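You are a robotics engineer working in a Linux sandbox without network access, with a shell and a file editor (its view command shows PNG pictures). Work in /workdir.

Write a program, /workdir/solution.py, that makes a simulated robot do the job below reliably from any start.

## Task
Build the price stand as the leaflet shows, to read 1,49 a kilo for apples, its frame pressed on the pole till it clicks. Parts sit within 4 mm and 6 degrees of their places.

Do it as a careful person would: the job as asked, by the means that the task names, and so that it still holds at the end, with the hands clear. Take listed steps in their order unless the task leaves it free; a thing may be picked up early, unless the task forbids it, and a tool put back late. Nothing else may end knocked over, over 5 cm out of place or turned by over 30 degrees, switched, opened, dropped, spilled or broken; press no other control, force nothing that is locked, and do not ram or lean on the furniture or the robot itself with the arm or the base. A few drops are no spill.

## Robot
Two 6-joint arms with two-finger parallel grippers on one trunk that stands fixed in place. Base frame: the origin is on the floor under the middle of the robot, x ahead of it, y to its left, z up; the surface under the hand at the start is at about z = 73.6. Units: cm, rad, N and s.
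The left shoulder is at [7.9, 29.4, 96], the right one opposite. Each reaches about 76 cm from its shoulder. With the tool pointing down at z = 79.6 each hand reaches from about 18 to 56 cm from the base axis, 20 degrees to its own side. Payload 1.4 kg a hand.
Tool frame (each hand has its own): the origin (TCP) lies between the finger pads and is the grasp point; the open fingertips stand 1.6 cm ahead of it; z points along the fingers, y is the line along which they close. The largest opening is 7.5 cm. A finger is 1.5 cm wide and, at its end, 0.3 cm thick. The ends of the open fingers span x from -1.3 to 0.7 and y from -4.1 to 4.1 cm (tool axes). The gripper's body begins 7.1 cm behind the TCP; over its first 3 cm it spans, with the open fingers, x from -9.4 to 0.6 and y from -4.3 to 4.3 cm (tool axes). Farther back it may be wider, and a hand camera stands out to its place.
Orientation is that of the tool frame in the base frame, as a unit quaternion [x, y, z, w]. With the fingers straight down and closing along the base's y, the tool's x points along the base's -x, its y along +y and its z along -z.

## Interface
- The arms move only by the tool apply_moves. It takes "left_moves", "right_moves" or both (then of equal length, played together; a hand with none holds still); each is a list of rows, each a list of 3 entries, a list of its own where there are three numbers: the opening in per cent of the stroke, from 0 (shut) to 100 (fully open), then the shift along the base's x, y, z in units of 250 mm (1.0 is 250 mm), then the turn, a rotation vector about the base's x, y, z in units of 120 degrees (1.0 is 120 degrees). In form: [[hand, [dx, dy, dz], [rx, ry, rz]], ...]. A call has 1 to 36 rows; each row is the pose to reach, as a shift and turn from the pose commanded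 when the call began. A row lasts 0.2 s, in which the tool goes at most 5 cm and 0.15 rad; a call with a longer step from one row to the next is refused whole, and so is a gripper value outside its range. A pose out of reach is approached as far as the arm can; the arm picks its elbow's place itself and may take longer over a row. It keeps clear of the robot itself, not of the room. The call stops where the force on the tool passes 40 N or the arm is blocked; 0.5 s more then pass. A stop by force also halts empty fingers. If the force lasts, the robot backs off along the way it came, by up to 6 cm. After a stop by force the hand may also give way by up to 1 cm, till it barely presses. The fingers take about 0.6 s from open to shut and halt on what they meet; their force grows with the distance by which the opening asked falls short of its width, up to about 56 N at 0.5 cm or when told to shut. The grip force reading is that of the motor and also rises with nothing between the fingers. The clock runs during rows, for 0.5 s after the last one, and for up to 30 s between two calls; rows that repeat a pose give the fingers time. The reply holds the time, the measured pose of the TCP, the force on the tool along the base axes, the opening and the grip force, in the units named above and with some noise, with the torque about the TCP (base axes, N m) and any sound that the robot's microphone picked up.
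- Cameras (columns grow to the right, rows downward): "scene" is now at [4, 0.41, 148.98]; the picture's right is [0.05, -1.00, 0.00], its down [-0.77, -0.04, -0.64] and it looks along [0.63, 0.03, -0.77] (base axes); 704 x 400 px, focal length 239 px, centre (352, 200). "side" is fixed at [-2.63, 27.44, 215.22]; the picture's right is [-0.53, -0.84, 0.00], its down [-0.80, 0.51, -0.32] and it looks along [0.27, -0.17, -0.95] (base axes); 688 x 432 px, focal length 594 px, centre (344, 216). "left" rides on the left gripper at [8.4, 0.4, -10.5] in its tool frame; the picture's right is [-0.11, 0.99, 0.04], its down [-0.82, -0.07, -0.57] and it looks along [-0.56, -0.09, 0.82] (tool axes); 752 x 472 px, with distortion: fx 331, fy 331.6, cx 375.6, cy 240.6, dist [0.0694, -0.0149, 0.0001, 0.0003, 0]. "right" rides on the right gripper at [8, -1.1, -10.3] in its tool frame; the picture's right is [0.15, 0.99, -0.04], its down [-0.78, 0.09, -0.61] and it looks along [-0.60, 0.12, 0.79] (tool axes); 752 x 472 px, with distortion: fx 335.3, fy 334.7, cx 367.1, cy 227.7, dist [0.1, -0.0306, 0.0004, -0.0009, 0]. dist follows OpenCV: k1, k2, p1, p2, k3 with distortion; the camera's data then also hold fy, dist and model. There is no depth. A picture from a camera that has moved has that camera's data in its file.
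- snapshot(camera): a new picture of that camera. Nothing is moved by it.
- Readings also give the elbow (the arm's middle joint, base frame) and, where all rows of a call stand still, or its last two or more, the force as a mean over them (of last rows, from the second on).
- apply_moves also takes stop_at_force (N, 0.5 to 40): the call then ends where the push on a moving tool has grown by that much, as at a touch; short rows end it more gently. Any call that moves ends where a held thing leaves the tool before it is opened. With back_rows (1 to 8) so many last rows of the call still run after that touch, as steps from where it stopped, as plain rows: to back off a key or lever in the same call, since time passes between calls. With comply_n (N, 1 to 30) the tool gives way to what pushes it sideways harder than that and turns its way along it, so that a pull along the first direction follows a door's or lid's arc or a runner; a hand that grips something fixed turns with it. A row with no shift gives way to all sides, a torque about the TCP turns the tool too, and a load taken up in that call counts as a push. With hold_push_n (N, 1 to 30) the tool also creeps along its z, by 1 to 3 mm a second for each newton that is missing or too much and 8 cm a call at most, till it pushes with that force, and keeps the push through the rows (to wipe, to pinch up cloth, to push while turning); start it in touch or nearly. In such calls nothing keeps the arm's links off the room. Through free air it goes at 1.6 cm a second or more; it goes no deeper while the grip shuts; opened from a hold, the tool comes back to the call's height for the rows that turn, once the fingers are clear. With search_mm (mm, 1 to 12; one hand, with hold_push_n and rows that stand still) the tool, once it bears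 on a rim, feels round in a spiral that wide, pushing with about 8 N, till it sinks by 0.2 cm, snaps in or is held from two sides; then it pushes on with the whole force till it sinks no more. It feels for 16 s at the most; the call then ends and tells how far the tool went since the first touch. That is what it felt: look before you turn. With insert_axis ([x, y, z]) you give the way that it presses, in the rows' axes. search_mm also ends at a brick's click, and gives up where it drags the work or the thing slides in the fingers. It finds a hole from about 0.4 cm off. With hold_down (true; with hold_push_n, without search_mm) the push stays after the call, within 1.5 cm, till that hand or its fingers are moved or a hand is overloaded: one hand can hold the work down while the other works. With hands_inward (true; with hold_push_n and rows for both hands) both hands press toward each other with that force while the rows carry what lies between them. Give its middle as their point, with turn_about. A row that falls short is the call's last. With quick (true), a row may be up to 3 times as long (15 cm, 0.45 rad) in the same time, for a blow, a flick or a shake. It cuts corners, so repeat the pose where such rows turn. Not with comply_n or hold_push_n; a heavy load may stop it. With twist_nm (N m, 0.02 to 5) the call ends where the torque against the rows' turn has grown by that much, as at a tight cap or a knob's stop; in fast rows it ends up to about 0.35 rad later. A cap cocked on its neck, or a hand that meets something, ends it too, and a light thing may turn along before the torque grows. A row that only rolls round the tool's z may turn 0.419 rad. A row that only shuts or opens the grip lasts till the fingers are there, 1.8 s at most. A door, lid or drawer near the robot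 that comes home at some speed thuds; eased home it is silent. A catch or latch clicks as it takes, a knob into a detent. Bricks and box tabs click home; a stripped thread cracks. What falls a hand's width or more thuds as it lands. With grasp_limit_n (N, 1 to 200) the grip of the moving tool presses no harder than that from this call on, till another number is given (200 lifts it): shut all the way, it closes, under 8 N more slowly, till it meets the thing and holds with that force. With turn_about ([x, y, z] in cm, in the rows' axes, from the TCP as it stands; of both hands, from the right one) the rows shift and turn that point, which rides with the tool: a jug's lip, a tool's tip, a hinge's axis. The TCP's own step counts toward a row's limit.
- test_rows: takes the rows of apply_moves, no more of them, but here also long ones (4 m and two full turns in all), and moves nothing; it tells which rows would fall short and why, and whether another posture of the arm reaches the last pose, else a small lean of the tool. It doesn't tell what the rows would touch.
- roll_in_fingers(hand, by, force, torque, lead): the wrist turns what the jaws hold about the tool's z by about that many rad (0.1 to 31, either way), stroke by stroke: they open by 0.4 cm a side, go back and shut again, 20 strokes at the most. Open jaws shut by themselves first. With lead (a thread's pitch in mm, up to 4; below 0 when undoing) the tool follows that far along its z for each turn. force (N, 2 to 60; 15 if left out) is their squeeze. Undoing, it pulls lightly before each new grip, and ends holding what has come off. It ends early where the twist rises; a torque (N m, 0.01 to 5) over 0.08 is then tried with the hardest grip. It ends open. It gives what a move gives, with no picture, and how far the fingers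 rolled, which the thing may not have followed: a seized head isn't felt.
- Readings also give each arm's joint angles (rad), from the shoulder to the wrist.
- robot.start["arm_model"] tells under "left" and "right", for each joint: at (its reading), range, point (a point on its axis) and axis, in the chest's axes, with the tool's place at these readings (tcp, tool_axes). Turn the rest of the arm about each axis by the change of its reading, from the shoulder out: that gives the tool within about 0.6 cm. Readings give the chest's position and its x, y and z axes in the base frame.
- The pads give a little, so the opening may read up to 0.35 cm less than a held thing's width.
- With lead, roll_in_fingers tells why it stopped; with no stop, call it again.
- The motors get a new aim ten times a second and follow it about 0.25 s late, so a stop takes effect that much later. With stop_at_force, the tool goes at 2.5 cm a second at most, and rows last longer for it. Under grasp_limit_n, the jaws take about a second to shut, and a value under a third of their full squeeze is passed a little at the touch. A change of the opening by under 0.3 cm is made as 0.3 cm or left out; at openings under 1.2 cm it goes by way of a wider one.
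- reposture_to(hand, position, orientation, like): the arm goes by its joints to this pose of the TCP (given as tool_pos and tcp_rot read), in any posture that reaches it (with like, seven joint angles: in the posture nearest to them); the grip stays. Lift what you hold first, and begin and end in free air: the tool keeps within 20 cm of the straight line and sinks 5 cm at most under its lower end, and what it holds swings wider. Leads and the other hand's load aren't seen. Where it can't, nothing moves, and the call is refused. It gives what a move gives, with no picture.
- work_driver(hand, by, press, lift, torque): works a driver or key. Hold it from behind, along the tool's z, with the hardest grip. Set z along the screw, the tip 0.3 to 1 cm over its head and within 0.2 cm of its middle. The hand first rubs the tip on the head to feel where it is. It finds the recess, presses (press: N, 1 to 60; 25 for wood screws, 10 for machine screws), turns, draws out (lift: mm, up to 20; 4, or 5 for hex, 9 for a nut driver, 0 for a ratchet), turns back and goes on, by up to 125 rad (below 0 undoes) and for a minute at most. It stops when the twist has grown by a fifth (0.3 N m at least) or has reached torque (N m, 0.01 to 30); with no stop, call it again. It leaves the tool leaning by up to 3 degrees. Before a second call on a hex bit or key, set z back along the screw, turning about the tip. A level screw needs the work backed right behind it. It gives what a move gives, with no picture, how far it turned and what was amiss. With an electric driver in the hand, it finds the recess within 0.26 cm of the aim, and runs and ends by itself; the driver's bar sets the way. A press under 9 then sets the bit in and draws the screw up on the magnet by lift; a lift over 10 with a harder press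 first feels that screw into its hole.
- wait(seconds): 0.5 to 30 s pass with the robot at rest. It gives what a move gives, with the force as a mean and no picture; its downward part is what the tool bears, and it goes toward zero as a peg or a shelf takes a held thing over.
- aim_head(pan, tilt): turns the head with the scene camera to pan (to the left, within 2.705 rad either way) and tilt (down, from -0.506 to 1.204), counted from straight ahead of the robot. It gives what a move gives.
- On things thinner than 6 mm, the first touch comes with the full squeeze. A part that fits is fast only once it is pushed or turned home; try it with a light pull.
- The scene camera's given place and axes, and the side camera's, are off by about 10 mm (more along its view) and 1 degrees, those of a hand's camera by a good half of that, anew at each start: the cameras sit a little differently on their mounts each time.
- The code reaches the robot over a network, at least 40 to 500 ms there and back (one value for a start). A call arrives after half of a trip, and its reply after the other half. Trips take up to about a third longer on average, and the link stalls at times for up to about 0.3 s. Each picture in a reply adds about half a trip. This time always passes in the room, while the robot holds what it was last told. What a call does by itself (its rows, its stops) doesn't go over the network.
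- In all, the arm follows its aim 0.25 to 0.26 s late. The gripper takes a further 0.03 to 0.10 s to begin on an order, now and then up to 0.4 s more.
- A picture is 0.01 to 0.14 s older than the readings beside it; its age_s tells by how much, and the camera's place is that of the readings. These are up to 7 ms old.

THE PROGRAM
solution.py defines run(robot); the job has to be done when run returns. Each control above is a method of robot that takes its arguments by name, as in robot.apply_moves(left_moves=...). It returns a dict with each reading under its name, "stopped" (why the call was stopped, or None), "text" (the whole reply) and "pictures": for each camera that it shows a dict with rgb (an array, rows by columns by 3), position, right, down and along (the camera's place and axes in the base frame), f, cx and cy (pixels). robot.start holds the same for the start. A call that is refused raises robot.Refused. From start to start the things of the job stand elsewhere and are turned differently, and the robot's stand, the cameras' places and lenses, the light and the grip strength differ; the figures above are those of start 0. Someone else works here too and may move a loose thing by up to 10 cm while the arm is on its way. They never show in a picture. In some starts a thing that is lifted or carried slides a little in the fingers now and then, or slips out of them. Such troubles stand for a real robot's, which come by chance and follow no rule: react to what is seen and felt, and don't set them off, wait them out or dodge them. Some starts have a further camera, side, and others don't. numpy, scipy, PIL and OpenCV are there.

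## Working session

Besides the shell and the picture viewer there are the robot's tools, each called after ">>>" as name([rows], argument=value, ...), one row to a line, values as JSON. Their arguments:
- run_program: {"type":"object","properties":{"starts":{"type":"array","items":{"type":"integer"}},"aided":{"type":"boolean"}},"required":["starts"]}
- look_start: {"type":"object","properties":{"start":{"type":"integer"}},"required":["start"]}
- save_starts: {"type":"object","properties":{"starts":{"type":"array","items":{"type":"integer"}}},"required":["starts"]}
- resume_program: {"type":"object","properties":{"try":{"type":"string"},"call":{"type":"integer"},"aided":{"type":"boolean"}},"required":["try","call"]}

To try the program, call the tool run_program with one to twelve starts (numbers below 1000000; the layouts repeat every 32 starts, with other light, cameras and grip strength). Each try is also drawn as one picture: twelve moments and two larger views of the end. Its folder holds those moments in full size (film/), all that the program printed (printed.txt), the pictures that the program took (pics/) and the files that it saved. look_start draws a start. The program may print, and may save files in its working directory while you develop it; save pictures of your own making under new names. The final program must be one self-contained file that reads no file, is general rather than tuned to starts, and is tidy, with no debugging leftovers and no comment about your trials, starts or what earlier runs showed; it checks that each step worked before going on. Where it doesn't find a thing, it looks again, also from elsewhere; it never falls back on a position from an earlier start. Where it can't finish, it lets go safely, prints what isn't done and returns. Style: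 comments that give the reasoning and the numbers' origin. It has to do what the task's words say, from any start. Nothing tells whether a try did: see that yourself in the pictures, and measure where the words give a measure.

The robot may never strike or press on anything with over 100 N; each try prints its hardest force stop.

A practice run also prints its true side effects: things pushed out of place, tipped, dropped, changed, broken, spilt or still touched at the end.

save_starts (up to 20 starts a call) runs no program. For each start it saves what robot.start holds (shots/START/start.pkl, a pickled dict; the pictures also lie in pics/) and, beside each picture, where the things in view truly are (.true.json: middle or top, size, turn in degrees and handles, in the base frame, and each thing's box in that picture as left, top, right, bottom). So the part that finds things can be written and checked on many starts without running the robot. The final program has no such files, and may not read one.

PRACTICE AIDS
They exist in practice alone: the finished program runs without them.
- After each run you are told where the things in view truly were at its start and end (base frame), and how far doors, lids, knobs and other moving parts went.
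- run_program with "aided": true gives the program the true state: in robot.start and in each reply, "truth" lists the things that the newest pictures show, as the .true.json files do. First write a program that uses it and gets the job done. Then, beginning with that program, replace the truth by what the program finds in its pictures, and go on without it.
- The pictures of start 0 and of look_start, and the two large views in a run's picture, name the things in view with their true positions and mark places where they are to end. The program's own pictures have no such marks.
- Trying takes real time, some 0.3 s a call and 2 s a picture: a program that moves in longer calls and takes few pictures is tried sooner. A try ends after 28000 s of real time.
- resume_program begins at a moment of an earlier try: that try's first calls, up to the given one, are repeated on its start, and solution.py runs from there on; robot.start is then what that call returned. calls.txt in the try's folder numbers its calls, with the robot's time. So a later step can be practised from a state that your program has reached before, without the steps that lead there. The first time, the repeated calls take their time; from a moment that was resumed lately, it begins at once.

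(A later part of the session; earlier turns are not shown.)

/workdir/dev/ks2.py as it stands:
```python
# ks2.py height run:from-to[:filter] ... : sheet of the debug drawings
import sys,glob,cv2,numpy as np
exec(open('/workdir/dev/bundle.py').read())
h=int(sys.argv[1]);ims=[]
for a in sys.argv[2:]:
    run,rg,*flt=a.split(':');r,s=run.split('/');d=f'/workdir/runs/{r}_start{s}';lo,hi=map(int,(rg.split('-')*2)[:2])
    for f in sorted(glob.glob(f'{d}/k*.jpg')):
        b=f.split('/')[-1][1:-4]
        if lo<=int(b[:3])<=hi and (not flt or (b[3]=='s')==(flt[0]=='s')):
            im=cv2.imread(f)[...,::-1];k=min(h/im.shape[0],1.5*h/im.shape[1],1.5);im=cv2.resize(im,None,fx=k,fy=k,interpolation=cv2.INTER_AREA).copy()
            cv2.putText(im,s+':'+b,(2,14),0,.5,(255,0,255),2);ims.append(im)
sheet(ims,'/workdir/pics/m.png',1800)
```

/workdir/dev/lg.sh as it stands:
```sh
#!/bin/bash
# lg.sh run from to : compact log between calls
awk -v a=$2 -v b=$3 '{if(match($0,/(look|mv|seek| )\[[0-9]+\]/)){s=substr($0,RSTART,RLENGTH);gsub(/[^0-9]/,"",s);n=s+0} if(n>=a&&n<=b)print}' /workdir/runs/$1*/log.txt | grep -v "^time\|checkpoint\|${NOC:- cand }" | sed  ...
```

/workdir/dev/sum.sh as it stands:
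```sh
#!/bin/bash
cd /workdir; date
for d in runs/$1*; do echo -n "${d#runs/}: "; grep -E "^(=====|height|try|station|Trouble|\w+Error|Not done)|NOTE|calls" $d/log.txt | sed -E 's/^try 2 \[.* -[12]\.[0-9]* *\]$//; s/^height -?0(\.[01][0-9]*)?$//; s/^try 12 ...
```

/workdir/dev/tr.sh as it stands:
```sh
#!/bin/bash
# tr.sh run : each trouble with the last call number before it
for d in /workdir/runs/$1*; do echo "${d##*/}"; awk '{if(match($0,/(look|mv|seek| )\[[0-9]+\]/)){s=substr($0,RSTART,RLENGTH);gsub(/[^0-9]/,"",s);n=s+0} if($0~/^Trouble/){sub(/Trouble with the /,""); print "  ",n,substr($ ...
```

>>> run_program(starts=[390,394,399,400,411,391,401,404,409,396,403,414])

```text
start 390: the program ran to its end; ended at 797 s after 312 calls; force stops 0; side effects: none; picture: runs/044_start390/film.png
truly, at the start (base frame, cm): price stand foot middle [57.3, 9.1, 74.8], turned 59.0 degrees; square pole middle [53.9, 24.1, 78.7], turned -1.0 degrees; figure one tile middle [34.9, -20.4, 77.2], turned -106.0 degrees; figure four tile middle [42.7, -22.6, 77.2], turned -106.0 degrees; figure nine tile middle [38.7, -5.7, 77.2], turned -106.0 degrees; kilo tile middle [47.2, -8.0, 77.2], turned -106.0 degrees; apple card middle [58.3, 37.1, 80.7], turned -85.0 degrees; price frame middle [42.3, 10.8, 74.2], turned -68.0 degrees; parts board middle [53.8, 33.5, 74.9], turned -85.0 degrees; figure seven tile middle [36.7, -13.0, 77.2], turned -106.0 degrees; figure six tile middle [45.1, -15.4, 77.2], turned -106.0 degrees; tile rack middle [40.9, -14.2, 74.6], turned -106.0 degrees
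truly, at the end (base frame, cm): price stand foot middle [33.8, 30.4, 74.8], turned 26.0 degrees; square pole middle [33.8, 30.4, 78.5], turned -64.0 degrees; figure one tile middle [30.0, 36.7, 87.4], turned -64.0 degrees; figure four tile middle [32.2, 32.4, 87.4], turned -64.0 degrees; figure nine tile middle [34.3, 28.1, 87.4], turned -64.0 degrees; kilo tile middle [36.5, 23.6, 87.4], turned -64.0 degrees; apple card middle [34.1, 30.5, 90.9], turned -64.0 degrees; price frame middle [33.8, 30.4, 85.3], turned -64.0 degrees

start 394: the program ran to its end; ended at 930 s after 349 calls; force stops 0; side effects: none; picture: runs/044_start394/film.png
truly, at the start (base frame, cm): price stand foot middle [58.2, 8.3, 76.2], turned 134.0 degrees; square pole middle [47.2, 24.1, 80.1], turned -110.0 degrees; figure one tile middle [43.9, -26.1, 78.6], turned -79.0 degrees; figure four tile middle [51.8, -24.6, 78.6], turned -79.0 degrees; figure nine tile middle [41.1, -11.4, 78.6], turned -79.0 degrees; kilo tile middle [49.3, -9.9, 78.6], turned -79.0 degrees; apple card middle [55.3, 37.4, 82.1], turned -104.0 degrees; price frame middle [34.9, 24.9, 75.7], turned -108.0 degrees; figure seven tile middle [42.5, -18.8, 78.6], turned -79.0 degrees; tile rack middle [46.5, -18.0, 76.0], turned -79.0 degrees; figure six tile middle [50.7, -17.2, 78.6], turned -79.0 degrees; parts board middle [50.0, 35.5, 76.3], turned -104.0 degrees
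truly, at the end (base frame, cm): price stand foot middle [31.8, 2.9, 76.2], turned 84.0 degrees; square pole middle [31.9, 2.9, 79.9], turned 174.0 degrees; figure one tile middle [24.6, 3.1, 88.6], turned -6.0 degrees; figure four tile middle [29.5, 2.5, 88.6], turned -6.0 degrees; figure nine tile middle [34.1, 2.0, 88.6], turned -6.0 degrees; kilo tile middle [38.9, 1.5, 88.6], turned -6.0 degrees; apple card middle [48.5, -33.7, 76.3], turned -169.0 degrees; price frame middle [31.9, 2.9, 86.5], turned -6.0 degrees; parts board middle [50.0, 35.5, 76.3], turned -104.0 degrees

start 399: the program ran to its end; ended at 973 s after 354 calls; force stops 0; side effects: none; picture: runs/044_start399/film.png
truly, at the start (base frame, cm): price stand foot middle [35.7, 9.7, 76.0], turned -6.0 degrees; square pole middle [45.5, 22.0, 79.6], turned 160.0 degrees; figure one tile middle [51.9, -15.6, 78.2], turned 68.0 degrees; figure four tile middle [46.6, -28.6, 78.2], turned -112.0 degrees; figure nine tile middle [44.9, -12.8, 78.2], turned -112.0 degrees; kilo tile middle [39.7, -25.8, 78.2], turned 68.0 degrees; apple card middle [55.8, 32.2, 81.4], turned -118.0 degrees; price frame middle [40.8, 34.8, 76.1], turned -19.0 degrees; parts board middle [50.6, 31.7, 76.1], turned -118.0 degrees; figure seven tile middle [42.3, -19.3, 78.2], turned -112.0 degrees; figure six tile middle [49.2, -22.1, 78.2], turned -112.0 degrees; tile rack middle [45.8, -20.7, 75.8], turned -112.0 degrees; leaflet middle [73.3, -0.3, 87.7], turned -93.0 degrees
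truly, at the end (base frame, cm): price stand foot middle [29.1, -7.7, 76.0], turned -114.0 degrees; square pole middle [29.1, -7.7, 79.4], turned 157.0 degrees; figure one tile middle [22.7, -5.6, 87.5], turned -23.0 degrees; figure four tile middle [26.8, -7.3, 87.5], turned -23.0 degrees; figure nine tile middle [30.9, -9.0, 87.5], turned -23.0 degrees; kilo tile middle [35.1, -10.7, 87.5], turned -23.0 degrees; apple card middle [29.2, -7.3, 90.8], turned -23.0 degrees; price frame middle [29.1, -7.7, 85.6], turned -23.0 degrees; parts board middle [50.6, 31.7, 76.1], turned -118.0 degrees

start 400: the program ran to its end; ended at 742 s after 289 calls; force stops 0; side effects: none; picture: runs/044_start400/film.png
truly, at the start (base frame, cm): price stand foot middle [44.6, 1.5, 75.5], turned -135.0 degrees; square pole middle [44.4, 16.5, 79.5], turned -99.0 degrees; figure one tile middle [37.8, -29.1, 78.0], turned -127.0 degrees; figure four tile middle [44.5, -34.2, 78.0], turned -127.0 degrees; figure nine tile middle [47.0, -16.5, 78.0], turned -127.0 degrees; kilo tile middle [54.1, -21.9, 78.0], turned -127.0 degrees; apple card middle [50.3, 31.6, 81.7], turned -94.0 degrees; price frame middle [57.7, 24.5, 75.0], turned 87.0 degrees; figure seven tile middle [42.3, -22.8, 78.0], turned -127.0 degrees; parts board middle [45.2, 28.7, 75.6], turned -94.0 degrees; tile rack middle [45.9, -25.4, 75.3], turned -127.0 degrees; figure six tile middle [49.4, -28.1, 78.0], turned -127.0 degrees
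truly, at the end (base frame, cm): price stand foot middle [28.7, 0.0, 75.5], turned -176.0 degrees; square pole middle [28.7, 0.0, 79.3], turned -175.0 degrees; figure one tile middle [27.5, 7.5, 88.4], turned -85.0 degrees; figure four tile middle [27.9, 2.5, 88.4], turned -85.0 degrees; figure nine tile middle [28.3, -2.5, 88.4], turned -85.0 degrees; kilo tile middle [28.7, -7.5, 88.4], turned -85.0 degrees; apple card middle [29.0, 0.0, 92.1], turned -85.0 degrees; price frame middle [28.7, 0.0, 86.3], turned -85.0 degrees; parts board middle [45.2, 28.7, 75.6], turned -94.0 degrees; figure six tile middle [49.3, -28.1, 78.0], turned -127.0 degrees; figure seven tile middle [42.3, -22.8, 78.0], turned -127.0 degrees; tile rack middle [45.9, -25.5, 75.3], turned -127.0 degrees

start 411: the program ran to its end; ended at 754 s after 308 calls; force stops 0; side effects: none; picture: runs/044_start411/film.png
truly, at the start (base frame, cm): price stand foot middle [57.8, 8.3, 76.2], turned 93.0 degrees; square pole middle [52.2, 20.1, 79.7], turned 105.0 degrees; figure one tile middle [47.0, -27.9, 78.4], turned -85.0 degrees; figure four tile middle [54.3, -27.2, 78.4], turned -85.0 degrees; figure nine tile middle [45.7, -14.3, 78.4], turned -85.0 degrees; kilo tile middle [53.0, -13.6, 78.4], turned -85.0 degrees; apple card middle [53.1, 34.3, 81.6], turned -76.0 degrees; price frame middle [40.2, 40.1, 76.6], turned -22.0 degrees; parts board middle [49.6, 30.5, 76.3], turned -76.0 degrees; figure seven tile middle [46.3, -21.1, 78.4], turned -85.0 degrees; tile rack middle [50.0, -20.8, 76.0], turned -85.0 degrees; figure six tile middle [53.6, -20.4, 78.4], turned -85.0 degrees
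truly, at the end (base frame, cm): price stand foot middle [34.4, -1.1, 76.2], turned 46.0 degrees; square pole middle [34.4, -1.1, 79.5], turned 46.0 degrees; figure one tile middle [29.4, 3.1, 87.5], turned -44.0 degrees; figure four tile middle [32.5, 0.0, 87.5], turned -44.0 degrees; figure nine tile middle [35.6, -3.0, 87.5], turned -44.0 degrees; kilo tile middle [38.7, -6.0, 87.5], turned -44.0 degrees; apple card middle [34.6, -0.9, 90.7], turned -44.0 degrees; price frame middle [34.4, -1.1, 85.6], turned -44.0 degrees; parts board middle [49.6, 30.5, 76.3], turned -76.0 degrees

start 391: the program ran to its end; ended at 896 s after 343 calls; force stops 0; side effects: none; picture: runs/044_start391/film.png
truly, at the start (base frame, cm): price stand foot middle [56.3, -3.2, 74.9], turned 160.0 degrees; square pole middle [45.7, 19.9, 78.3], turned -124.0 degrees; figure one tile middle [50.1, -32.7, 77.0], turned -84.0 degrees; figure four tile middle [57.5, -31.7, 77.0], turned -83.0 degrees; figure nine tile middle [48.5, -19.2, 77.0], turned -83.0 degrees; kilo tile middle [55.7, -18.3, 77.0], turned -83.0 degrees; apple card middle [55.4, 30.2, 80.2], turned -116.0 degrees; price frame middle [39.4, -4.4, 74.4], turned 82.0 degrees; figure seven tile middle [49.4, -25.9, 77.0], turned -83.0 degrees; parts board middle [50.4, 29.5, 74.9], turned -116.0 degrees; tile rack middle [53.0, -25.5, 74.7], turned -83.0 degrees; figure six tile middle [56.6, -25.0, 77.0], turned -83.0 degrees
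truly, at the end (base frame, cm): price stand foot middle [27.9, 4.3, 74.9], turned 114.0 degrees; square pole middle [27.9, 4.3, 78.2], turned -156.0 degrees; figure one tile middle [24.8, 10.0, 86.1], turned -66.0 degrees; figure four tile middle [26.6, 6.1, 86.1], turned -66.0 degrees; figure nine tile middle [28.3, 2.2, 86.1], turned -66.0 degrees; kilo tile middle [30.1, -1.8, 86.1], turned -66.0 degrees; apple card middle [28.2, 4.5, 89.3], turned -66.0 degrees; price frame middle [27.9, 4.3, 84.2], turned -66.0 degrees; figure seven tile middle [49.3, -25.9, 77.0], turned -83.0 degrees; parts board middle [50.3, 29.5, 74.9], turned -116.0 degrees

start 401: the program ran to its end; ended at 780 s after 314 calls; force stops 0; side effects: none; picture: runs/044_start401/film.png
truly, at the start (base frame, cm): price stand foot middle [45.1, 5.5, 75.8], turned -105.0 degrees; square pole middle [57.1, 21.4, 79.5], turned 1.0 degrees; figure one tile middle [39.4, -24.4, 78.1], turned -64.0 degrees; figure four tile middle [46.6, -20.9, 78.1], turned -64.0 degrees; figure nine tile middle [33.1, -11.3, 78.1], turned -64.0 degrees; kilo tile middle [40.4, -7.8, 78.1], turned -64.0 degrees; apple card middle [63.0, 35.3, 81.5], turned -96.0 degrees; price frame middle [48.0, 32.5, 75.9], turned -120.0 degrees; figure seven tile middle [36.2, -17.8, 78.1], turned -64.0 degrees; figure six tile middle [43.5, -14.4, 78.1], turned -64.0 degrees; tile rack middle [40.0, -16.0, 75.6], turned -64.0 degrees; parts board middle [58.2, 32.7, 75.9], turned -96.0 degrees
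truly, at the end (base frame, cm): price stand foot middle [35.1, 6.7, 75.8], turned -95.0 degrees; square pole middle [35.2, 6.7, 79.3], turned -95.0 degrees; figure one tile middle [28.2, 6.8, 87.8], turned -5.0 degrees; figure four tile middle [32.8, 6.4, 87.8], turned -5.0 degrees; figure nine tile middle [37.4, 6.0, 87.8], turned -5.0 degrees; kilo tile middle [42.0, 5.5, 87.8], turned -5.0 degrees; apple card middle [35.1, 7.1, 91.2], turned -5.0 degrees; price frame middle [35.2, 6.7, 85.8], turned -5.0 degrees; figure seven tile middle [36.0, -18.1, 78.1], turned -65.0 degrees

start 404: the program ran to its end; ended at 789 s after 320 calls; force stops 0; side effects: none; picture: runs/044_start404/film.png
truly, at the start (base frame, cm): price stand foot middle [46.8, 7.9, 76.0], turned -95.0 degrees; square pole middle [47.9, 30.2, 79.9], turned 152.0 degrees; figure one tile middle [45.4, -26.5, 78.4], turned -82.0 degrees; figure four tile middle [53.6, -25.4, 78.4], turned -82.0 degrees; figure nine tile middle [43.4, -11.4, 78.4], turned -82.0 degrees; kilo tile middle [51.8, -10.2, 78.4], turned -82.0 degrees; apple card middle [59.3, 38.0, 81.9], turned -122.0 degrees; price frame middle [42.2, 46.3, 75.9], turned 18.0 degrees; figure seven tile middle [44.4, -18.9, 78.4], turned -82.0 degrees; parts board middle [53.6, 37.8, 76.1], turned -122.0 degrees; tile rack middle [48.5, -18.4, 75.7], turned -82.0 degrees; figure six tile middle [52.8, -17.8, 78.4], turned -82.0 degrees
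truly, at the end (base frame, cm): price stand foot middle [27.0, -11.2, 76.0], turned -95.0 degrees; square pole middle [27.0, -11.3, 79.7], turned 86.0 degrees; figure one tile middle [19.7, -11.2, 88.6], turned -4.0 degrees; figure four tile middle [24.5, -11.6, 88.6], turned -4.0 degrees; figure nine tile middle [29.3, -12.0, 88.6], turned -4.0 degrees; kilo tile middle [34.3, -12.4, 88.6], turned -4.0 degrees; apple card middle [27.1, -10.9, 92.1], turned -4.0 degrees; price frame middle [27.0, -11.3, 86.5], turned -4.0 degrees; parts board middle [53.6, 37.8, 76.1], turned -122.0 degrees

start 409: the program ran to its end; ended at 927 s after 353 calls; force stops 0; side effects: none; picture: runs/044_start409/film.png
truly, at the start (base frame, cm): price stand foot middle [40.7, 9.7, 76.0], turned -117.0 degrees; square pole middle [52.5, 23.0, 79.5], turned 160.0 degrees; figure one tile middle [38.8, -28.0, 78.2], turned -84.0 degrees; figure four tile middle [46.2, -27.2, 78.2], turned -84.0 degrees; figure nine tile middle [37.3, -14.4, 78.2], turned -84.0 degrees; kilo tile middle [44.7, -13.6, 78.2], turned -84.0 degrees; apple card middle [60.9, 34.6, 81.3], turned -108.0 degrees; price frame middle [34.0, 47.2, 75.5], turned 100.0 degrees; figure seven tile middle [38.1, -21.2, 78.2], turned -84.0 degrees; figure six tile middle [45.4, -20.4, 78.2], turned -84.0 degrees; tile rack middle [41.7, -20.8, 75.8], turned -84.0 degrees; parts board middle [55.9, 33.2, 76.1], turned -108.0 degrees
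truly, at the end (base frame, cm): price stand foot middle [28.0, 0.0, 76.0], turned 175.0 degrees; square pole middle [27.9, -0.1, 79.3], turned 85.0 degrees; figure one tile middle [21.4, 0.0, 87.3], turned -5.0 degrees; figure four tile middle [25.8, -0.4, 87.3], turned -5.0 degrees; figure nine tile middle [30.1, -0.7, 87.3], turned -5.0 degrees; kilo tile middle [34.4, -1.1, 87.3], turned -5.0 degrees; apple card middle [27.9, 0.3, 90.5], turned -5.0 degrees; price frame middle [27.9, -0.1, 85.4], turned -5.0 degrees; figure seven tile middle [38.0, -21.2, 78.2], turned -83.0 degrees

start 396: the program ran to its end; ended at 787 s after 321 calls; force stops 0; side effects: none; picture: runs/044_start396/film.png
truly, at the start (base frame, cm): price stand foot middle [45.6, -2.8, 75.2], turned -3.0 degrees; square pole middle [51.3, 16.9, 78.9], turned -84.0 degrees; figure one tile middle [52.9, -36.3, 77.5], turned -79.0 degrees; figure four tile middle [60.9, -34.7, 77.5], turned -79.0 degrees; figure nine tile middle [50.1, -21.9, 77.5], turned -79.0 degrees; kilo tile middle [58.4, -20.3, 77.5], turned -79.0 degrees; apple card middle [56.1, 31.4, 80.9], turned -91.0 degrees; price frame middle [65.5, 22.9, 74.7], turned 92.0 degrees; figure seven tile middle [51.5, -29.1, 77.5], turned -79.0 degrees; tile rack middle [55.6, -28.3, 75.0], turned -79.0 degrees; parts board middle [51.5, 28.4, 75.3], turned -91.0 degrees; figure six tile middle [59.8, -27.5, 77.5], turned -79.0 degrees
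truly, at the end (base frame, cm): price stand foot middle [32.7, 1.1, 75.2], turned 85.0 degrees; square pole middle [32.7, 1.0, 78.7], turned -96.0 degrees; figure one tile middle [25.6, 1.2, 87.3], turned -6.0 degrees; figure four tile middle [30.3, 0.8, 87.3], turned -6.0 degrees; figure nine tile middle [34.9, 0.3, 87.3], turned -6.0 degrees; kilo tile middle [39.6, -0.3, 87.3], turned -6.0 degrees; apple card middle [32.6, 1.3, 90.7], turned -6.0 degrees; price frame middle [32.7, 1.0, 85.3], turned -6.0 degrees; figure seven tile middle [51.2, -29.2, 77.5], turned -78.0 degrees; parts board middle [51.5, 28.4, 75.3], turned -91.0 degrees

start 403: the program ran to its end; ended at 772 s after 291 calls; force stops 0; side effects: none; picture: runs/044_start403/film.png
truly, at the start (base frame, cm): price stand foot middle [57.9, -0.6, 75.7], turned 98.0 degrees; square pole middle [57.8, 22.5, 79.1], turned -64.0 degrees; figure one tile middle [40.2, -26.2, 77.8], turned -120.0 degrees; figure four tile middle [46.6, -29.9, 77.8], turned -120.0 degrees; figure nine tile middle [46.8, -14.6, 77.8], turned -119.0 degrees; kilo tile middle [53.3, -18.4, 77.8], turned -120.0 degrees; apple card middle [53.4, 32.9, 80.9], turned -70.0 degrees; price frame middle [38.9, 12.9, 75.2], turned -138.0 degrees; figure seven tile middle [43.5, -20.4, 77.8], turned -120.0 degrees; figure six tile middle [49.9, -24.1, 77.8], turned -120.0 degrees; tile rack middle [46.6, -22.2, 75.5], turned -120.0 degrees; parts board middle [53.6, 28.8, 75.8], turned -61.0 degrees
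truly, at the end (base frame, cm): price stand foot middle [33.6, -8.2, 75.7], turned 135.0 degrees; square pole middle [33.6, -8.2, 78.9], turned -135.0 degrees; figure one tile middle [28.7, -4.2, 86.7], turned -44.0 degrees; figure four tile middle [31.7, -7.1, 86.7], turned -44.0 degrees; figure nine tile middle [34.7, -10.0, 86.7], turned -44.0 degrees; kilo tile middle [37.8, -13.1, 86.7], turned -44.0 degrees; apple card middle [33.9, -8.0, 89.8], turned -44.0 degrees; price frame middle [33.6, -8.2, 84.8], turned -44.0 degrees

start 414: the program ran to its end; ended at 89 s after 27 calls; force stops 0; side effects: none; picture: runs/044_start414/film.png
truly, at the start (base frame, cm): price stand foot middle [48.9, 5.4, 76.6], turned -101.0 degrees; square pole middle [57.9, 24.0, 80.4], turned 105.0 degrees; figure one tile middle [45.8, -26.8, 78.9], turned -71.0 degrees; figure four tile middle [53.4, -24.1, 78.9], turned -71.0 degrees; figure nine tile middle [40.9, -12.7, 78.9], turned -71.0 degrees; kilo tile middle [48.8, -9.9, 78.9], turned -71.0 degrees; apple card middle [60.5, 39.3, 82.4], turned -82.0 degrees; price frame middle [46.4, 27.8, 76.7], turned -20.0 degrees; figure seven tile middle [43.4, -19.7, 78.9], turned -71.0 degrees; parts board middle [56.3, 35.6, 76.7], turned -82.0 degrees; tile rack middle [47.2, -18.4, 76.3], turned -71.0 degrees; figure six tile middle [51.2, -17.0, 78.9], turned -71.0 degrees
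truly, at the end (base frame, cm): price stand foot middle [49.1, 5.3, 76.6], turned -101.0 degrees; square pole middle [57.9, 24.0, 80.4], turned 105.0 degrees; figure one tile middle [45.8, -26.8, 78.9], turned -71.0 degrees; figure four tile middle [53.4, -24.1, 78.9], turned -71.0 degrees; figure nine tile middle [40.9, -12.7, 78.9], turned -71.0 degrees; kilo tile middle [48.8, -9.9, 78.9], turned -71.0 degrees; apple card middle [60.5, 39.3, 82.4], turned -82.0 degrees; price frame middle [46.4, 27.8, 76.7], turned -20.0 degrees; figure seven tile middle [43.4, -19.7, 78.9], turned -71.0 degrees
```

```bash
cd /workdir && dev/sum.sh 044; dev/tr.sh 044
```

```text
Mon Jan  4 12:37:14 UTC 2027
044_start390: |su |fo |po |fr |on |fo ! no hand can reach the tile four |fo |ni |ki |ca |ch time 1029 calls 312 
044_start391: |su |fo |po try 2 [-0.03 0.49 -0.1 ] |fr |on |fo |ni |ki ! the tile kilo can't be seen where expected |ki |ca |ch height -0.2 time 1175 calls 343 
044_start394: |su |fo |po |fr |on |fo |ni |ki try 2 [-0.28 -0.09 0.15] |ca ! the card can't be seen where expected |ca ! the card and the frame can't be seen where expected |ca ! the card and the frame can't be seen where expected |ca ! the card can't be seen where expected |ca ! the card can't be seen where expected Not done: card, check time 1276 calls 349 
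044_start396: |su |fo |po try 2 [ 0.39 0.19 -0.04] |fr try 2 [ 0.02 0.31 -0.07] |on |fo |ni |ki |ca try 2 [ 0.09 -0.08 -3.25] |ch time 1077 calls 321 
044_start399: |su |fo |po |fr try 17 |on |fo |ni height -0.26 |ki |ca ! the fingers didn't close on the card as they should |ca ! the fingers didn't close on the card as they should |ca |ch time 1325 calls 354 
044_start400: |su |fo |po |fr |on |fo |ni |ki |ca height -0.33 |ch height -0.26 time 1037 calls 289 
044_start401: |su |fo  [23] ['stopped in row 7 (left hand): the held thing left the tool; the commanded pose is now the measured one'] ! the left arm was stopped (stopped in row 7 (left hand): the held thing left the tool; the commanded pose is now the measured one |fo |po |fr |on |fo |ni |ki |ca height -0.2 |ch time 1076 calls 314 
044_start403: |su |fo |po |fr |on |fo height -0.21 |ni |ki |ca |ch time 1082 calls 291 
044_start404: |su |fo |po |fr  [70] ['stopped in row 7 (left hand): the held thing left the tool; the commanded pose is now the measured one'] ! the left arm was stopped (stopped in row 7 (left hand): the held thing left the tool; the commanded pose is now the measured one |fr ! the frame can't be seen where expected |fr |on |fo |ni |ki |ca |ch height -0.2 time 1087 calls 320 
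044_start409: |su |fo |po |fr try 2 [-0.53 0.6 0.09] try 17 |on |fo |ni |ki |ca ! the fingers didn't close on the card as they should |ca height -0.27 |ch time 1285 calls 353 
044_start411: |su |fo |po |fr try 17 |on |fo |ni ! the left hand can't reach that far |ni |ki |ca height -0.25 |ch height -0.22 time 1057 calls 308 
044_start414: |su |fo  [19] ['stopped in row 11 (left hand): the held thing left the tool; the commanded pose is now the measured one'] ! the left arm was stopped (stopped in row 11 (left hand): the held thing left the tool; the commanded pose is now the measured on |fo ! the left arm didn't get where it was sent |fo ! the left arm didn't get where it was sent |fo ! the left arm didn't get where it was sent |fo ! the left arm didn't get where it was sent Not done: foot, pole, frame, tile one, tile four, tile nine, tile kilo, card, check time 244 calls 27 
044_start390
   164 tile four: no hand can reach the tile four
044_start391
   257 tile kilo: the tile kilo can't be seen where expected
044_start394
   292 card: the card can't be seen where expected
   304 card: the card and the frame can't be seen where expected
   326 card: the card and the frame can't be seen where expected
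   334 card: the card can't be seen where expected
   340 card: the card can't be seen where expected
044_start396
044_start399
   274 card: the fingers didn't close on the card as they should
   296 card: the fingers didn't close on the card as they should
044_start400
044_start401
   23 foot: the left arm was stopped (stopped in row 7 (left hand): the held
044_start403
044_start404
   70 frame: the left arm was stopped (stopped in row 7 (left hand): the hel
   80 frame: the frame can't be seen where expected
044_start409
   290 card: the fingers didn't close on the card as they should
044_start411
   208 tile nine: the left hand can't reach that far
044_start414
   19 foot: the left arm was stopped (stopped in row 11 (left hand): the hel
   19 foot: the left arm didn't get where it was sent
   19 foot: the left arm didn't get where it was sent
   19 foot: the left arm didn't get where it was sent
   19 foot: the left arm didn't get where it was sent
```

```bash
cd /workdir && dev/lg.sh 044_start414 12 30 260; tail -12 runs/044_start414/calls.txt | cut -c1-260
```

```text
 mv[12] l travel 34.9 miss [-0.0 0.0 0.0] F [-3.6, 2.8, 0.9]
 look[13] l S[0.9] foot:0.9 dl[0.0 0.5 0.3 -1.2 0.4 0.6] d_foot[0.2 -0.0 -0. -0.0 -0.0 0.3]
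 mv[14] l trace 2.5 miss [-0.1 0.0 -0.1] F [-3.4, 2.1, 0.4]
 look[15] l S[0.8] foot:0.8 dl[-0.0 -0. -0. 0.1 -0.0 -0.0] d_foot[-0.0 -0.0 -0. -0. 0.0 0.2]
 mv[16] l trace 3.4 miss [-0.0 -0.0 0.0] F [-3.0, 2.0, 1.1]
 look[17] l S[0.8] foot:0.8 dl[0.0 0. 0.0 -0.0 -0.1 0.0] d_foot[0.0 -0.0 0. -0. -0.0 -0.0]
 mv[18] l grip 0.0 miss [0.1 0.0 0.0] F [-2.1, -0.6, 1.6]
 [19] apply_moves: NOTE ['stopped in row 11 (left hand): the held thing left the tool; the commanded pose is now the measured one']
Trouble with the foot: the left arm was stopped (stopped in row 11 (left hand): the held thing left the tool; the commanded pose is now the measured one)
===== foot
Trouble with the foot: the left arm didn't get where it was sent
===== foot
Trouble with the foot: the left arm didn't get where it was sent
===== foot
Trouble with the foot: the left arm didn't get where it was sent
===== foot
Trouble with the foot: the left arm didn't get where it was sent
Not done: foot, pole, frame, tile one, tile four, tile nine, tile kilo, card, check
16 72.6 s apply_moves
17 72.8 s snapshot
18 74.5 s apply_moves
19 77.0 s apply_moves
20 77.8 s reposture_to
21 78.7 s reposture_to
22 80.3 s apply_moves
23 81.8 s apply_moves
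24 83.4 s apply_moves
25 85.0 s apply_moves
26 86.9 s apply_moves
27 88.9 s apply_moves
```

```bash
cd /workdir && dev/lg.sh 044_start394 262 350 250
```

```text
 mv[262] l trace 3.1 miss [0.0 0.1 0.1] F [-0.4, -0.8, 1.9]
 look[263] l S[0.6] board:0.6 card:0.6 dl[0.0 -0.0 0.0 0.2 0.5 -0.1] d_card[-0.0 -0.1 0. -0.9 -0.7 0.2]
 mv[264] l trace 3.6 miss [0.0 -0.0 -0.0] F [-1.8, 0.2, 1.2]
 look[265] l S[0.7] board:0.6 card:0.7 dl[0.0 -0.0 0.0 -0.1 -0.0 0.1] d_card[0.0 -0.0 0. -0.4 -0.2 -0.0]
 mv[266] l settle 0.2 miss [-0.2 0.0 0.2] F [1.6, 0.0, -1.7]
 mv[267] l settle 0.3 miss [0.0 -0.2 -0.0] F [0.0, 0.1, 2.0]
 mv[268] l settle 0.2 miss [0.0 -0.0 -0.0] F [1.4, -0.2, -0.2]
 mv[269] l grip 0.0 miss [0.1 0.0 0.0] F [1.5, -0.4, -0.1]
 mv[270] l trace 5.5 miss [0.2 -0.0 1.5] F [0.0, 0.3, -2.7]
 look[271] l S[0.6] card:0.6 board:0.9 dl[-0.1 0.0 -0.0 -0.1 -0.3 0.1] d_card[-0.6 -0.1 0.2 -0.3 0.9 -0.3]
 mv[273] l travel 49.9 miss [-0.0 -0.0 0.3] F [1.1, -3.8, 0.0]
 look[274] l S[0.8] card:0.8 dl[-0. -0. 0. 0. -0. -0.] d_card[-0.3 0.0 0.1 0.1 0.6 -0.]
 mv[276] r travel 44.0 miss [-0.0 -0.0 0.1] F [1.5, -0.3, 1.4]
 look[278] r+l S[0.7] card:0.84/0.7 dr[0.1 0.0 -0.1 -0.3 0.2 0.6] dl[0.1 0.0 -0.1 -0.6 -0.1 0.3] d_card[-0.0 -0.2 0.0 -0.6 0.6 0.3]
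 mv[279] r trace 2.7 miss [0.1 -0.0 -0.2] F [0.4, -1.3, 1.3]
 look[281] r+l S[0.7] card:0.73/0.8 dr[-0.0 0.0 -0.0 -0.0 0.0 0.1] dl[0.0 0.0 -0. -0.0 0.0 0.0] d_card[0.1 -0.0 0. -0.1 -0.9 -0.0]
 mv[282] r settle 0.3 miss [-0.0 0.0 0.] F [-0.9, -0.2, 0.8]
 mv[283] r trace 3.5 miss [0.1 -0.0 -0.1] F [-1.9, -1.3, -2.3]
 look[285] r+l S[0.56, 0.7] card:0.75/0.8 dr[0.0 -0.0 0.2 0.1 -0.1 -0.2] dl[-0.0 -0. 0.0 0.0 -0.0 -0.0] d_card[-0.2 0.0 0.4 0. 0.3 0.1]
 mv[286] r settle 0.8 miss [-0.1 -0.1 0.2] F [0.1, -0.8, 0.0]
 mv[287] r settle 0.3 miss [-0.1 -0.0 0.0] F [-1.3, -1.1, -1.1]
 mv[288] r grip 0.0 miss [0.0 0.0 0.2] F [0.9, -1.0, -0.1]
 mv[289] l grip 0.0 miss [-0.0 -0.0 0.0] F [0.4, 0.0, -1.9]
 mv[290] l grip 0.0 miss [0. -0. -0.0] F [0.1, -0.3, -1.5]
 mv[291] l trace 5.0 miss [0.0 0.0 -0.1] F [1.0, -2.1, 0.5]
 look[292] r S[0.46, 0.4] card:0.4 dr[0. 0. 0. 0. 0. 0.] d_card[0. 0. 0. 0. 0. 0.]
Trouble with the card: the card can't be seen where expected
===== card
 mv[293] r grip 0.0 miss [-0. -0. -0.0] F [-0.3, -0.8, -0.7]
 mv[294] l trace 5.0 miss [-0.0 -0.1 0.2] F [2.1, -0.8, -1.4]
 mv[296] l travel 49.8 miss [0.2 0.0 0.0] F [-2.8, -2.2, -2.6]
 mv[298] r travel 49.7 miss [0.0 -0.1 0.1] F [-1.3, 2.5, -2.6]
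 seek[300] foot scene True 2.8s table
 seek[300] board scene True 0.9s table
 seek[300] rack scene True 1.1s table
 mv[301] r travel 56.5 miss [0.0 -0.5 0.1] F [1.6, -4.0, -2.2]
 mv[302] l travel 34.5 miss [-0.3 -0.0 -0.0] F [1.4, 1.6, 0.8]
 look[304] r+l S[0.36, 0.2] foot:0.90/0.0 pole:0.56/0.0 frame:0.72/0.0 nine:0.51/0.0 one:0.81/0.0 kilo:0.43/0.0 four:0.72/0.0 card:0.35/0.4 dr[0. 0. 0. 0. 0. 0.] dl[0. 0. 0. 0. 0. 0.] d_card[0. 0. 0. 0. 0. 0.] d_frame[0. 0. 0. 0. 0. 0.]
Trouble with the card: the card and the frame can't be seen where expected
===== card
 mv[305] r grip 0.0 miss [-0. -0. 0.] F [0.3, 0.0, -0.1]
 mv[306] l travel 34.5 miss [0.2 0.2 0.0] F [-1.0, -3.1, -3.3]
 mv[307] r travel 55.8 miss [0.3 -0.2 -0.0] F [2.7, -1.7, 1.3]
 seek[309] foot scene True 2.0s table
 seek[309] board scene True 1.0s table
 seek[309] rack scene True 1.9s table
 mv[310] r travel 56.6 miss [0.0 -0.6 0.0] F [1.2, -3.8, -1.9]
 mv[311] l travel 34.7 miss [-0.0 -0.1 0.0] F [0.3, 1.7, 2.0]
 look[313] r+l S[0.35, 0.5] foot:0.88/0.0 pole:0.65/0.0 frame:0.71/0.4 nine:0.47/0.0 one:0.78/0.0 kilo:0.46/0.7 four:0.71/0.0 card:0.51/0.6 dr[0.3 -0.1 0.4 0.7 9.4 -0.6] dl[0.2 -0.0 -0.1 0.3 -0.2 0.7] d_card[-6. -0.2 -1.9 -1.2 30.9 1.4] d_frame[-0.0 
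off [-6.5 -1.5 8.5 -1.2 36.1 1.8]
 mv[314] r trace 2.5 miss [-1.1 -0.2 -1.3] F [-3.6, -5.3, -0.4]
 look[316] r+l S[0.7] foot:0.88/0.0 pole:0.54/0.0 frame:0.71/0.0 nine:0.60/0.0 one:0.70/0.0 kilo:0.53/0.0 four:0.62/0.0 card:0.82/0.7 dr[-0.2 -0.0 -0.3 -0.2 0.2 0.7] dl[-0.0 0.0 0.0 -0.0 -0.0 0.0] d_card[-0.6 -0.0 0.2 1.3 0.8 -1.5] d_frame[0.2 0.0 0.
off [-4.0 -1.4 6.0 -4.6 7.3 0.3]
 mv[317] r settle 3.5 miss [-0.5 0.3 0.0] F [-6.1, 3.4, 2.5]
 mv[318] r settle 1.3 miss [-0.3 -0.4 0.2] F [-4.6, -5.1, 2.8]
 mv[319] r settle 0.6 miss [-0.2 -0.6 0.3] F [-6.6, 1.2, 3.1]
 mv[320] r settle 0.8 miss [-0.2 -0.4 0.5] F [-4.3, -5.0, 1.8]
 mv[321] r settle 0.7 miss [-0.2 -0.3 0.5] F [-4.6, -4.2, 3.3]
 mv[324] r trace 6.1 miss [1.0 -1.4 3.7] F [0.6, -7.9, 20.9]
 look[326] r+l S[0.36, 0.2] foot:0.89/0.0 pole:0.57/0.0 frame:0.70/0.0 nine:0.87/0.0 one:0.72/0.0 kilo:0.79/0.0 four:0.77/0.0 card:0.38/0.3 dr[0. 0. 0. 0. 0. 0.] dl[0. 0. 0. 0. 0. 0.] d_card[0. 0. 0. 0. 0. 0.] d_frame[0. 0. 0. 0. 0. 0.]
Trouble with the card: the card and the frame can't be seen where expected
===== card
 mv[327] r grip 0.0 miss [0.1 -0.1 -0.1] F [0.7, -3.2, 4.6]
 mv[328] l travel 34.5 miss [-0.1 0.1 0.1] F [-1.1, -3.4, -3.0]
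 mv[329] r trace 5.0 miss [0.1 0.2 -0.2] F [0.3, 0.2, -1.6]
 mv[330] r travel 56.3 miss [0.5 -0.1 -0.1] F [0.9, 0.7, -2.5]
 seek[332] foot scene True 1.1s table
 seek[332] board scene True 0.7s table
 seek[332] rack scene True 1.1s table
 mv[333] r travel 38.0 miss [0.3 -0.1 0.2] F [1.4, -1.1, 0.7]
 look[334] r S[0.46, 0.3] card:0.4 dr[0. 0. 0. 0. 0. 0.] d_card[0. 0. 0. 0. 0. 0.]
Trouble with the card: the card can't be seen where expected
===== card
 mv[335] r grip 0.0 miss [0.0 0.0 0.0] F [0.3, -0.6, -1.0]
 mv[336] r travel 38.2 miss [0.0 -0.2 -0.0] F [-1.1, 2.6, -3.0]
 seek[338] foot scene True 1.1s table
 seek[338] board scene True 0.7s table
 seek[338] rack scene True 1.1s table
 mv[339] r travel 41.9 miss [0.2 -0.0 0.1] F [0.7, -0.6, 0.3]
 look[340] r S[0.26, 0.3] card:0.3 dr[0. 0. 0. 0. 0. 0.] d_card[0. 0. 0. 0. 0. 0.]
Trouble with the card: the card can't be seen where expected
Not done: card, check
 mv[341] r grip 0.0 miss [-0. 0.0 -0.0] F [-0.4, 0.1, -0.5]
 mv[342] r travel 41.8 miss [-0. -0.2 -0.1] F [1.1, 0.0, -2.5]
 mv[343] r grip 0.0 miss [-0.0 -0.0 -0.] F [-0.3, 0.6, -1.8]
 mv[344] r travel 18.3 miss [0.0 -0.0 -0.1] F [-3.9, 1.7, -2.0]
 mv[345] r trace 3.8 miss [-0.0 0.0 0.1] F [0.6, -0.7, 0.1]
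 mv[346] r grip 0.0 miss [0.0 0. -0.0] F [0.9, -0.1, 1.5]
 mv[347] r grip 0.0 miss [0. 0. 0.] F [0.9, -0.6, 0.8]
 mv[348] r trace 5.0 miss [-0.2 0.2 -0.4] F [0.3, -0.5, -0.8]
 mv[349] r travel 17.9 miss [0.1 0.1 0.0] F [0.4, 0.0, 0.8]
```

```bash
cd /workdir && python3 dev/ks2.py 330 044/394:285-326 && ls runs/044_start414/ runs/044_start414/film | head -50
```

```text
runs/044_start414/:
calls.txt
film
film.png
k008l.jpg
k010r.jpg
k010sl.jpg
k010sr.jpg
k010ss.jpg
k013l.jpg
k015l.jpg
k017l.jpg
log.txt
looks.pkl
moves.pkl
pics
printed.txt
solution.py
state_before_foot.pkl
state_before_survey.pkl
state_end.pkl

runs/044_start414/film:
00_0s.png
01_7s.png
02_11s.png
03_22s.png
04_28s.png
05_62s.png
06_62s.png
07_70s.png
08_77s.png
09_83s.png
10_89s.png
11_89s.png
```

View /workdir/pics/m.png

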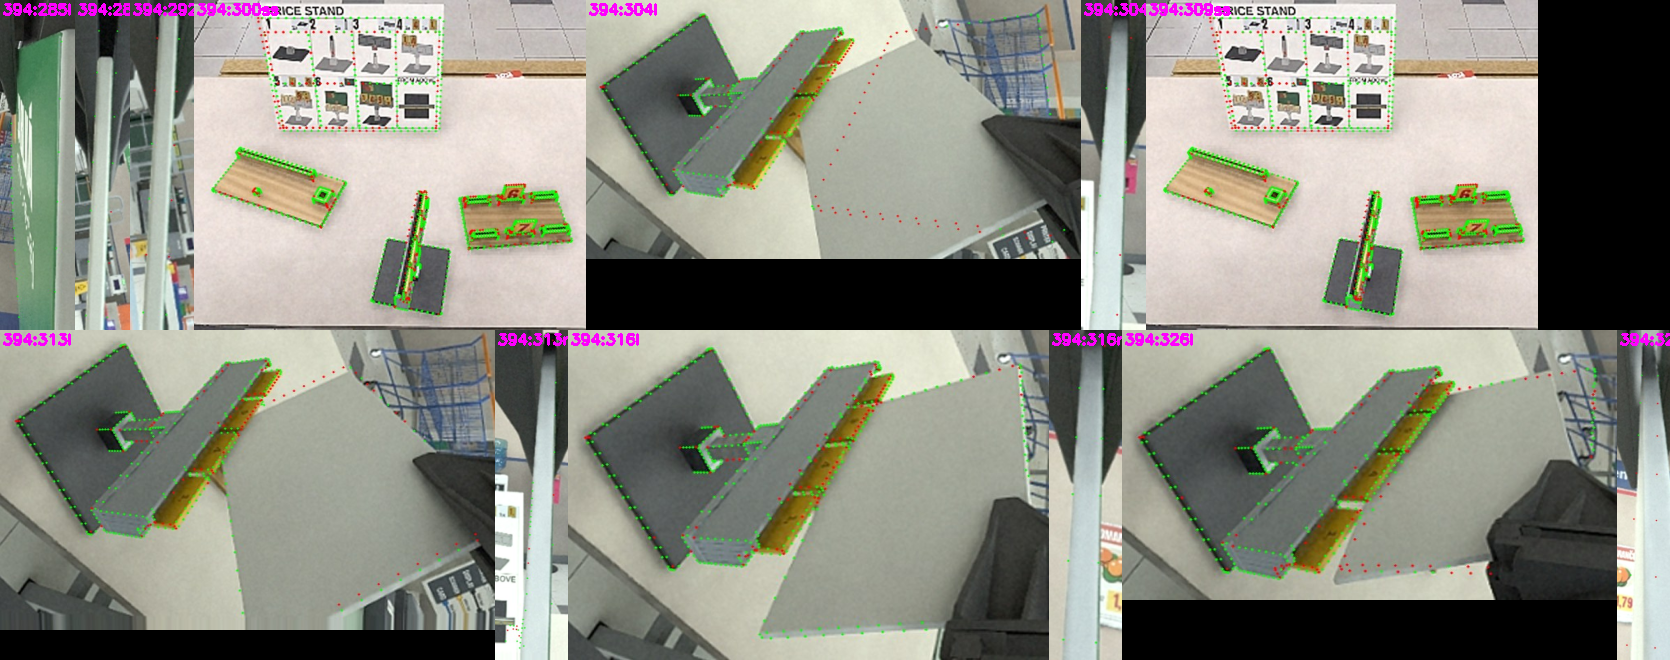

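```bash
cd /workdir && cat dev/replay.py dev/raw.py | head -70; python3 dev/raw.py 400 044/394:284 044/394:285 044/394:292 044/394:304 044/394:316 044/394:326
```

```text
# offline replay of recorded looks
import glob,json,pickle,sys,time,os
for _f in sorted(glob.glob('/workdir/src/*.py')): exec(compile(open(_f).read(),_f,'exec'))
exec(open('/workdir/dev/harness.py').read());Rig.look=_look
def looks(run):
    d=glob.glob(f'/workdir/runs/{run}*')[0];out={};fh=open(d+'/looks.pkl','rb')
    files=sorted((f for f in glob.glob(d+'/pics/*.png') if not f.split('/')[-1].startswith('000_')),key=lambda f:int(f.split('/')[-1].split('_')[0]))
    calls=[int(l.split()[0]) for l in open(d+'/calls.txt') if 'snapshot' in l];pic=dict(zip(calls[::-1],files[::-1]))
    while True:
        try: r=pickle.load(fh)
        except EOFError: break
        out[r[0]+len(r[2])]=(*r,pic)
    return out
class Player:
    Refused=Exception;start={}
    def __init__(s,n,pic): s.n=n;s.pic=pic
    def snapshot(s,camera):
        s.n+=1;f=s.pic[s.n];assert camera in f.split('/')[-1],(camera,f);p=json.load(open(f[:-3]+'json'));p['rgb']=cv2.imread(f)[...,::-1]
        return dict(pictures={camera:p})
def state(rec):
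    n,b,sides,names,focus,kw,pic=rec;g=load(Job,Player(n,pic),b)
    return g,[getattr(g,s) for s in sides],names,focus
def again(rec):
    g,arms,names,focus=state(rec)
    try: g.look(arms,names,focus,**rec[5])
    except Trouble as e: print('TROUBLE',e)
    return g
# raw.py height run/start:call ... : raw pictures at looks, with the state
exec(open('/workdir/dev/replay.py').read())
h=int(sys.argv[1]);ims=[]
for a in sys.argv[2:]:
    run,n=a.split(':');r,s=run.split('/');L=looks(f'{r}_start{s}');rec=L[int(n)];g,arms,names,focus=state(rec)
    for k,arm in enumerate(arms):
        im=cv2.imread(rec[-1][rec[0]+k+1])[...,::-1];im=cv2.resize(im,None,fx=h/472,fy=h/472,interpolation=cv2.INTER_AREA).copy()
        cv2.putText(im,f'{s}:{n}{arm.side[0]}',(2,14),0,.5,(255,0,255),2);ims.append(im)
        if focus: M=inv(g.place(focus[0]))@arm.tool;print(a,arm.side,'held',arm.held,'w %.2f'%arm.width,'tool in part',M[:3,3],'z',M[:3,2],'y',M[:3,1],'part mid',g.world.middle(focus[0])-[0,0,g.world.table],'scale %.3f'%g.world.scale,'mount',deg(twist(inv(arm.given_mount)@arm.mount)))
sheet(ims,'/workdir/pics/m.png',1800)Traceback (most recent call last):
  File "/workdir/dev/raw.py", line 5, in <module>
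    run,n=a.split(':');r,s=run.split('/');L=looks(f'{r}_start{s}');rec=L[int(n)];g,arms,names,focus=state(rec)
                                                                       ~^^^^^^^^
KeyError: 284
```

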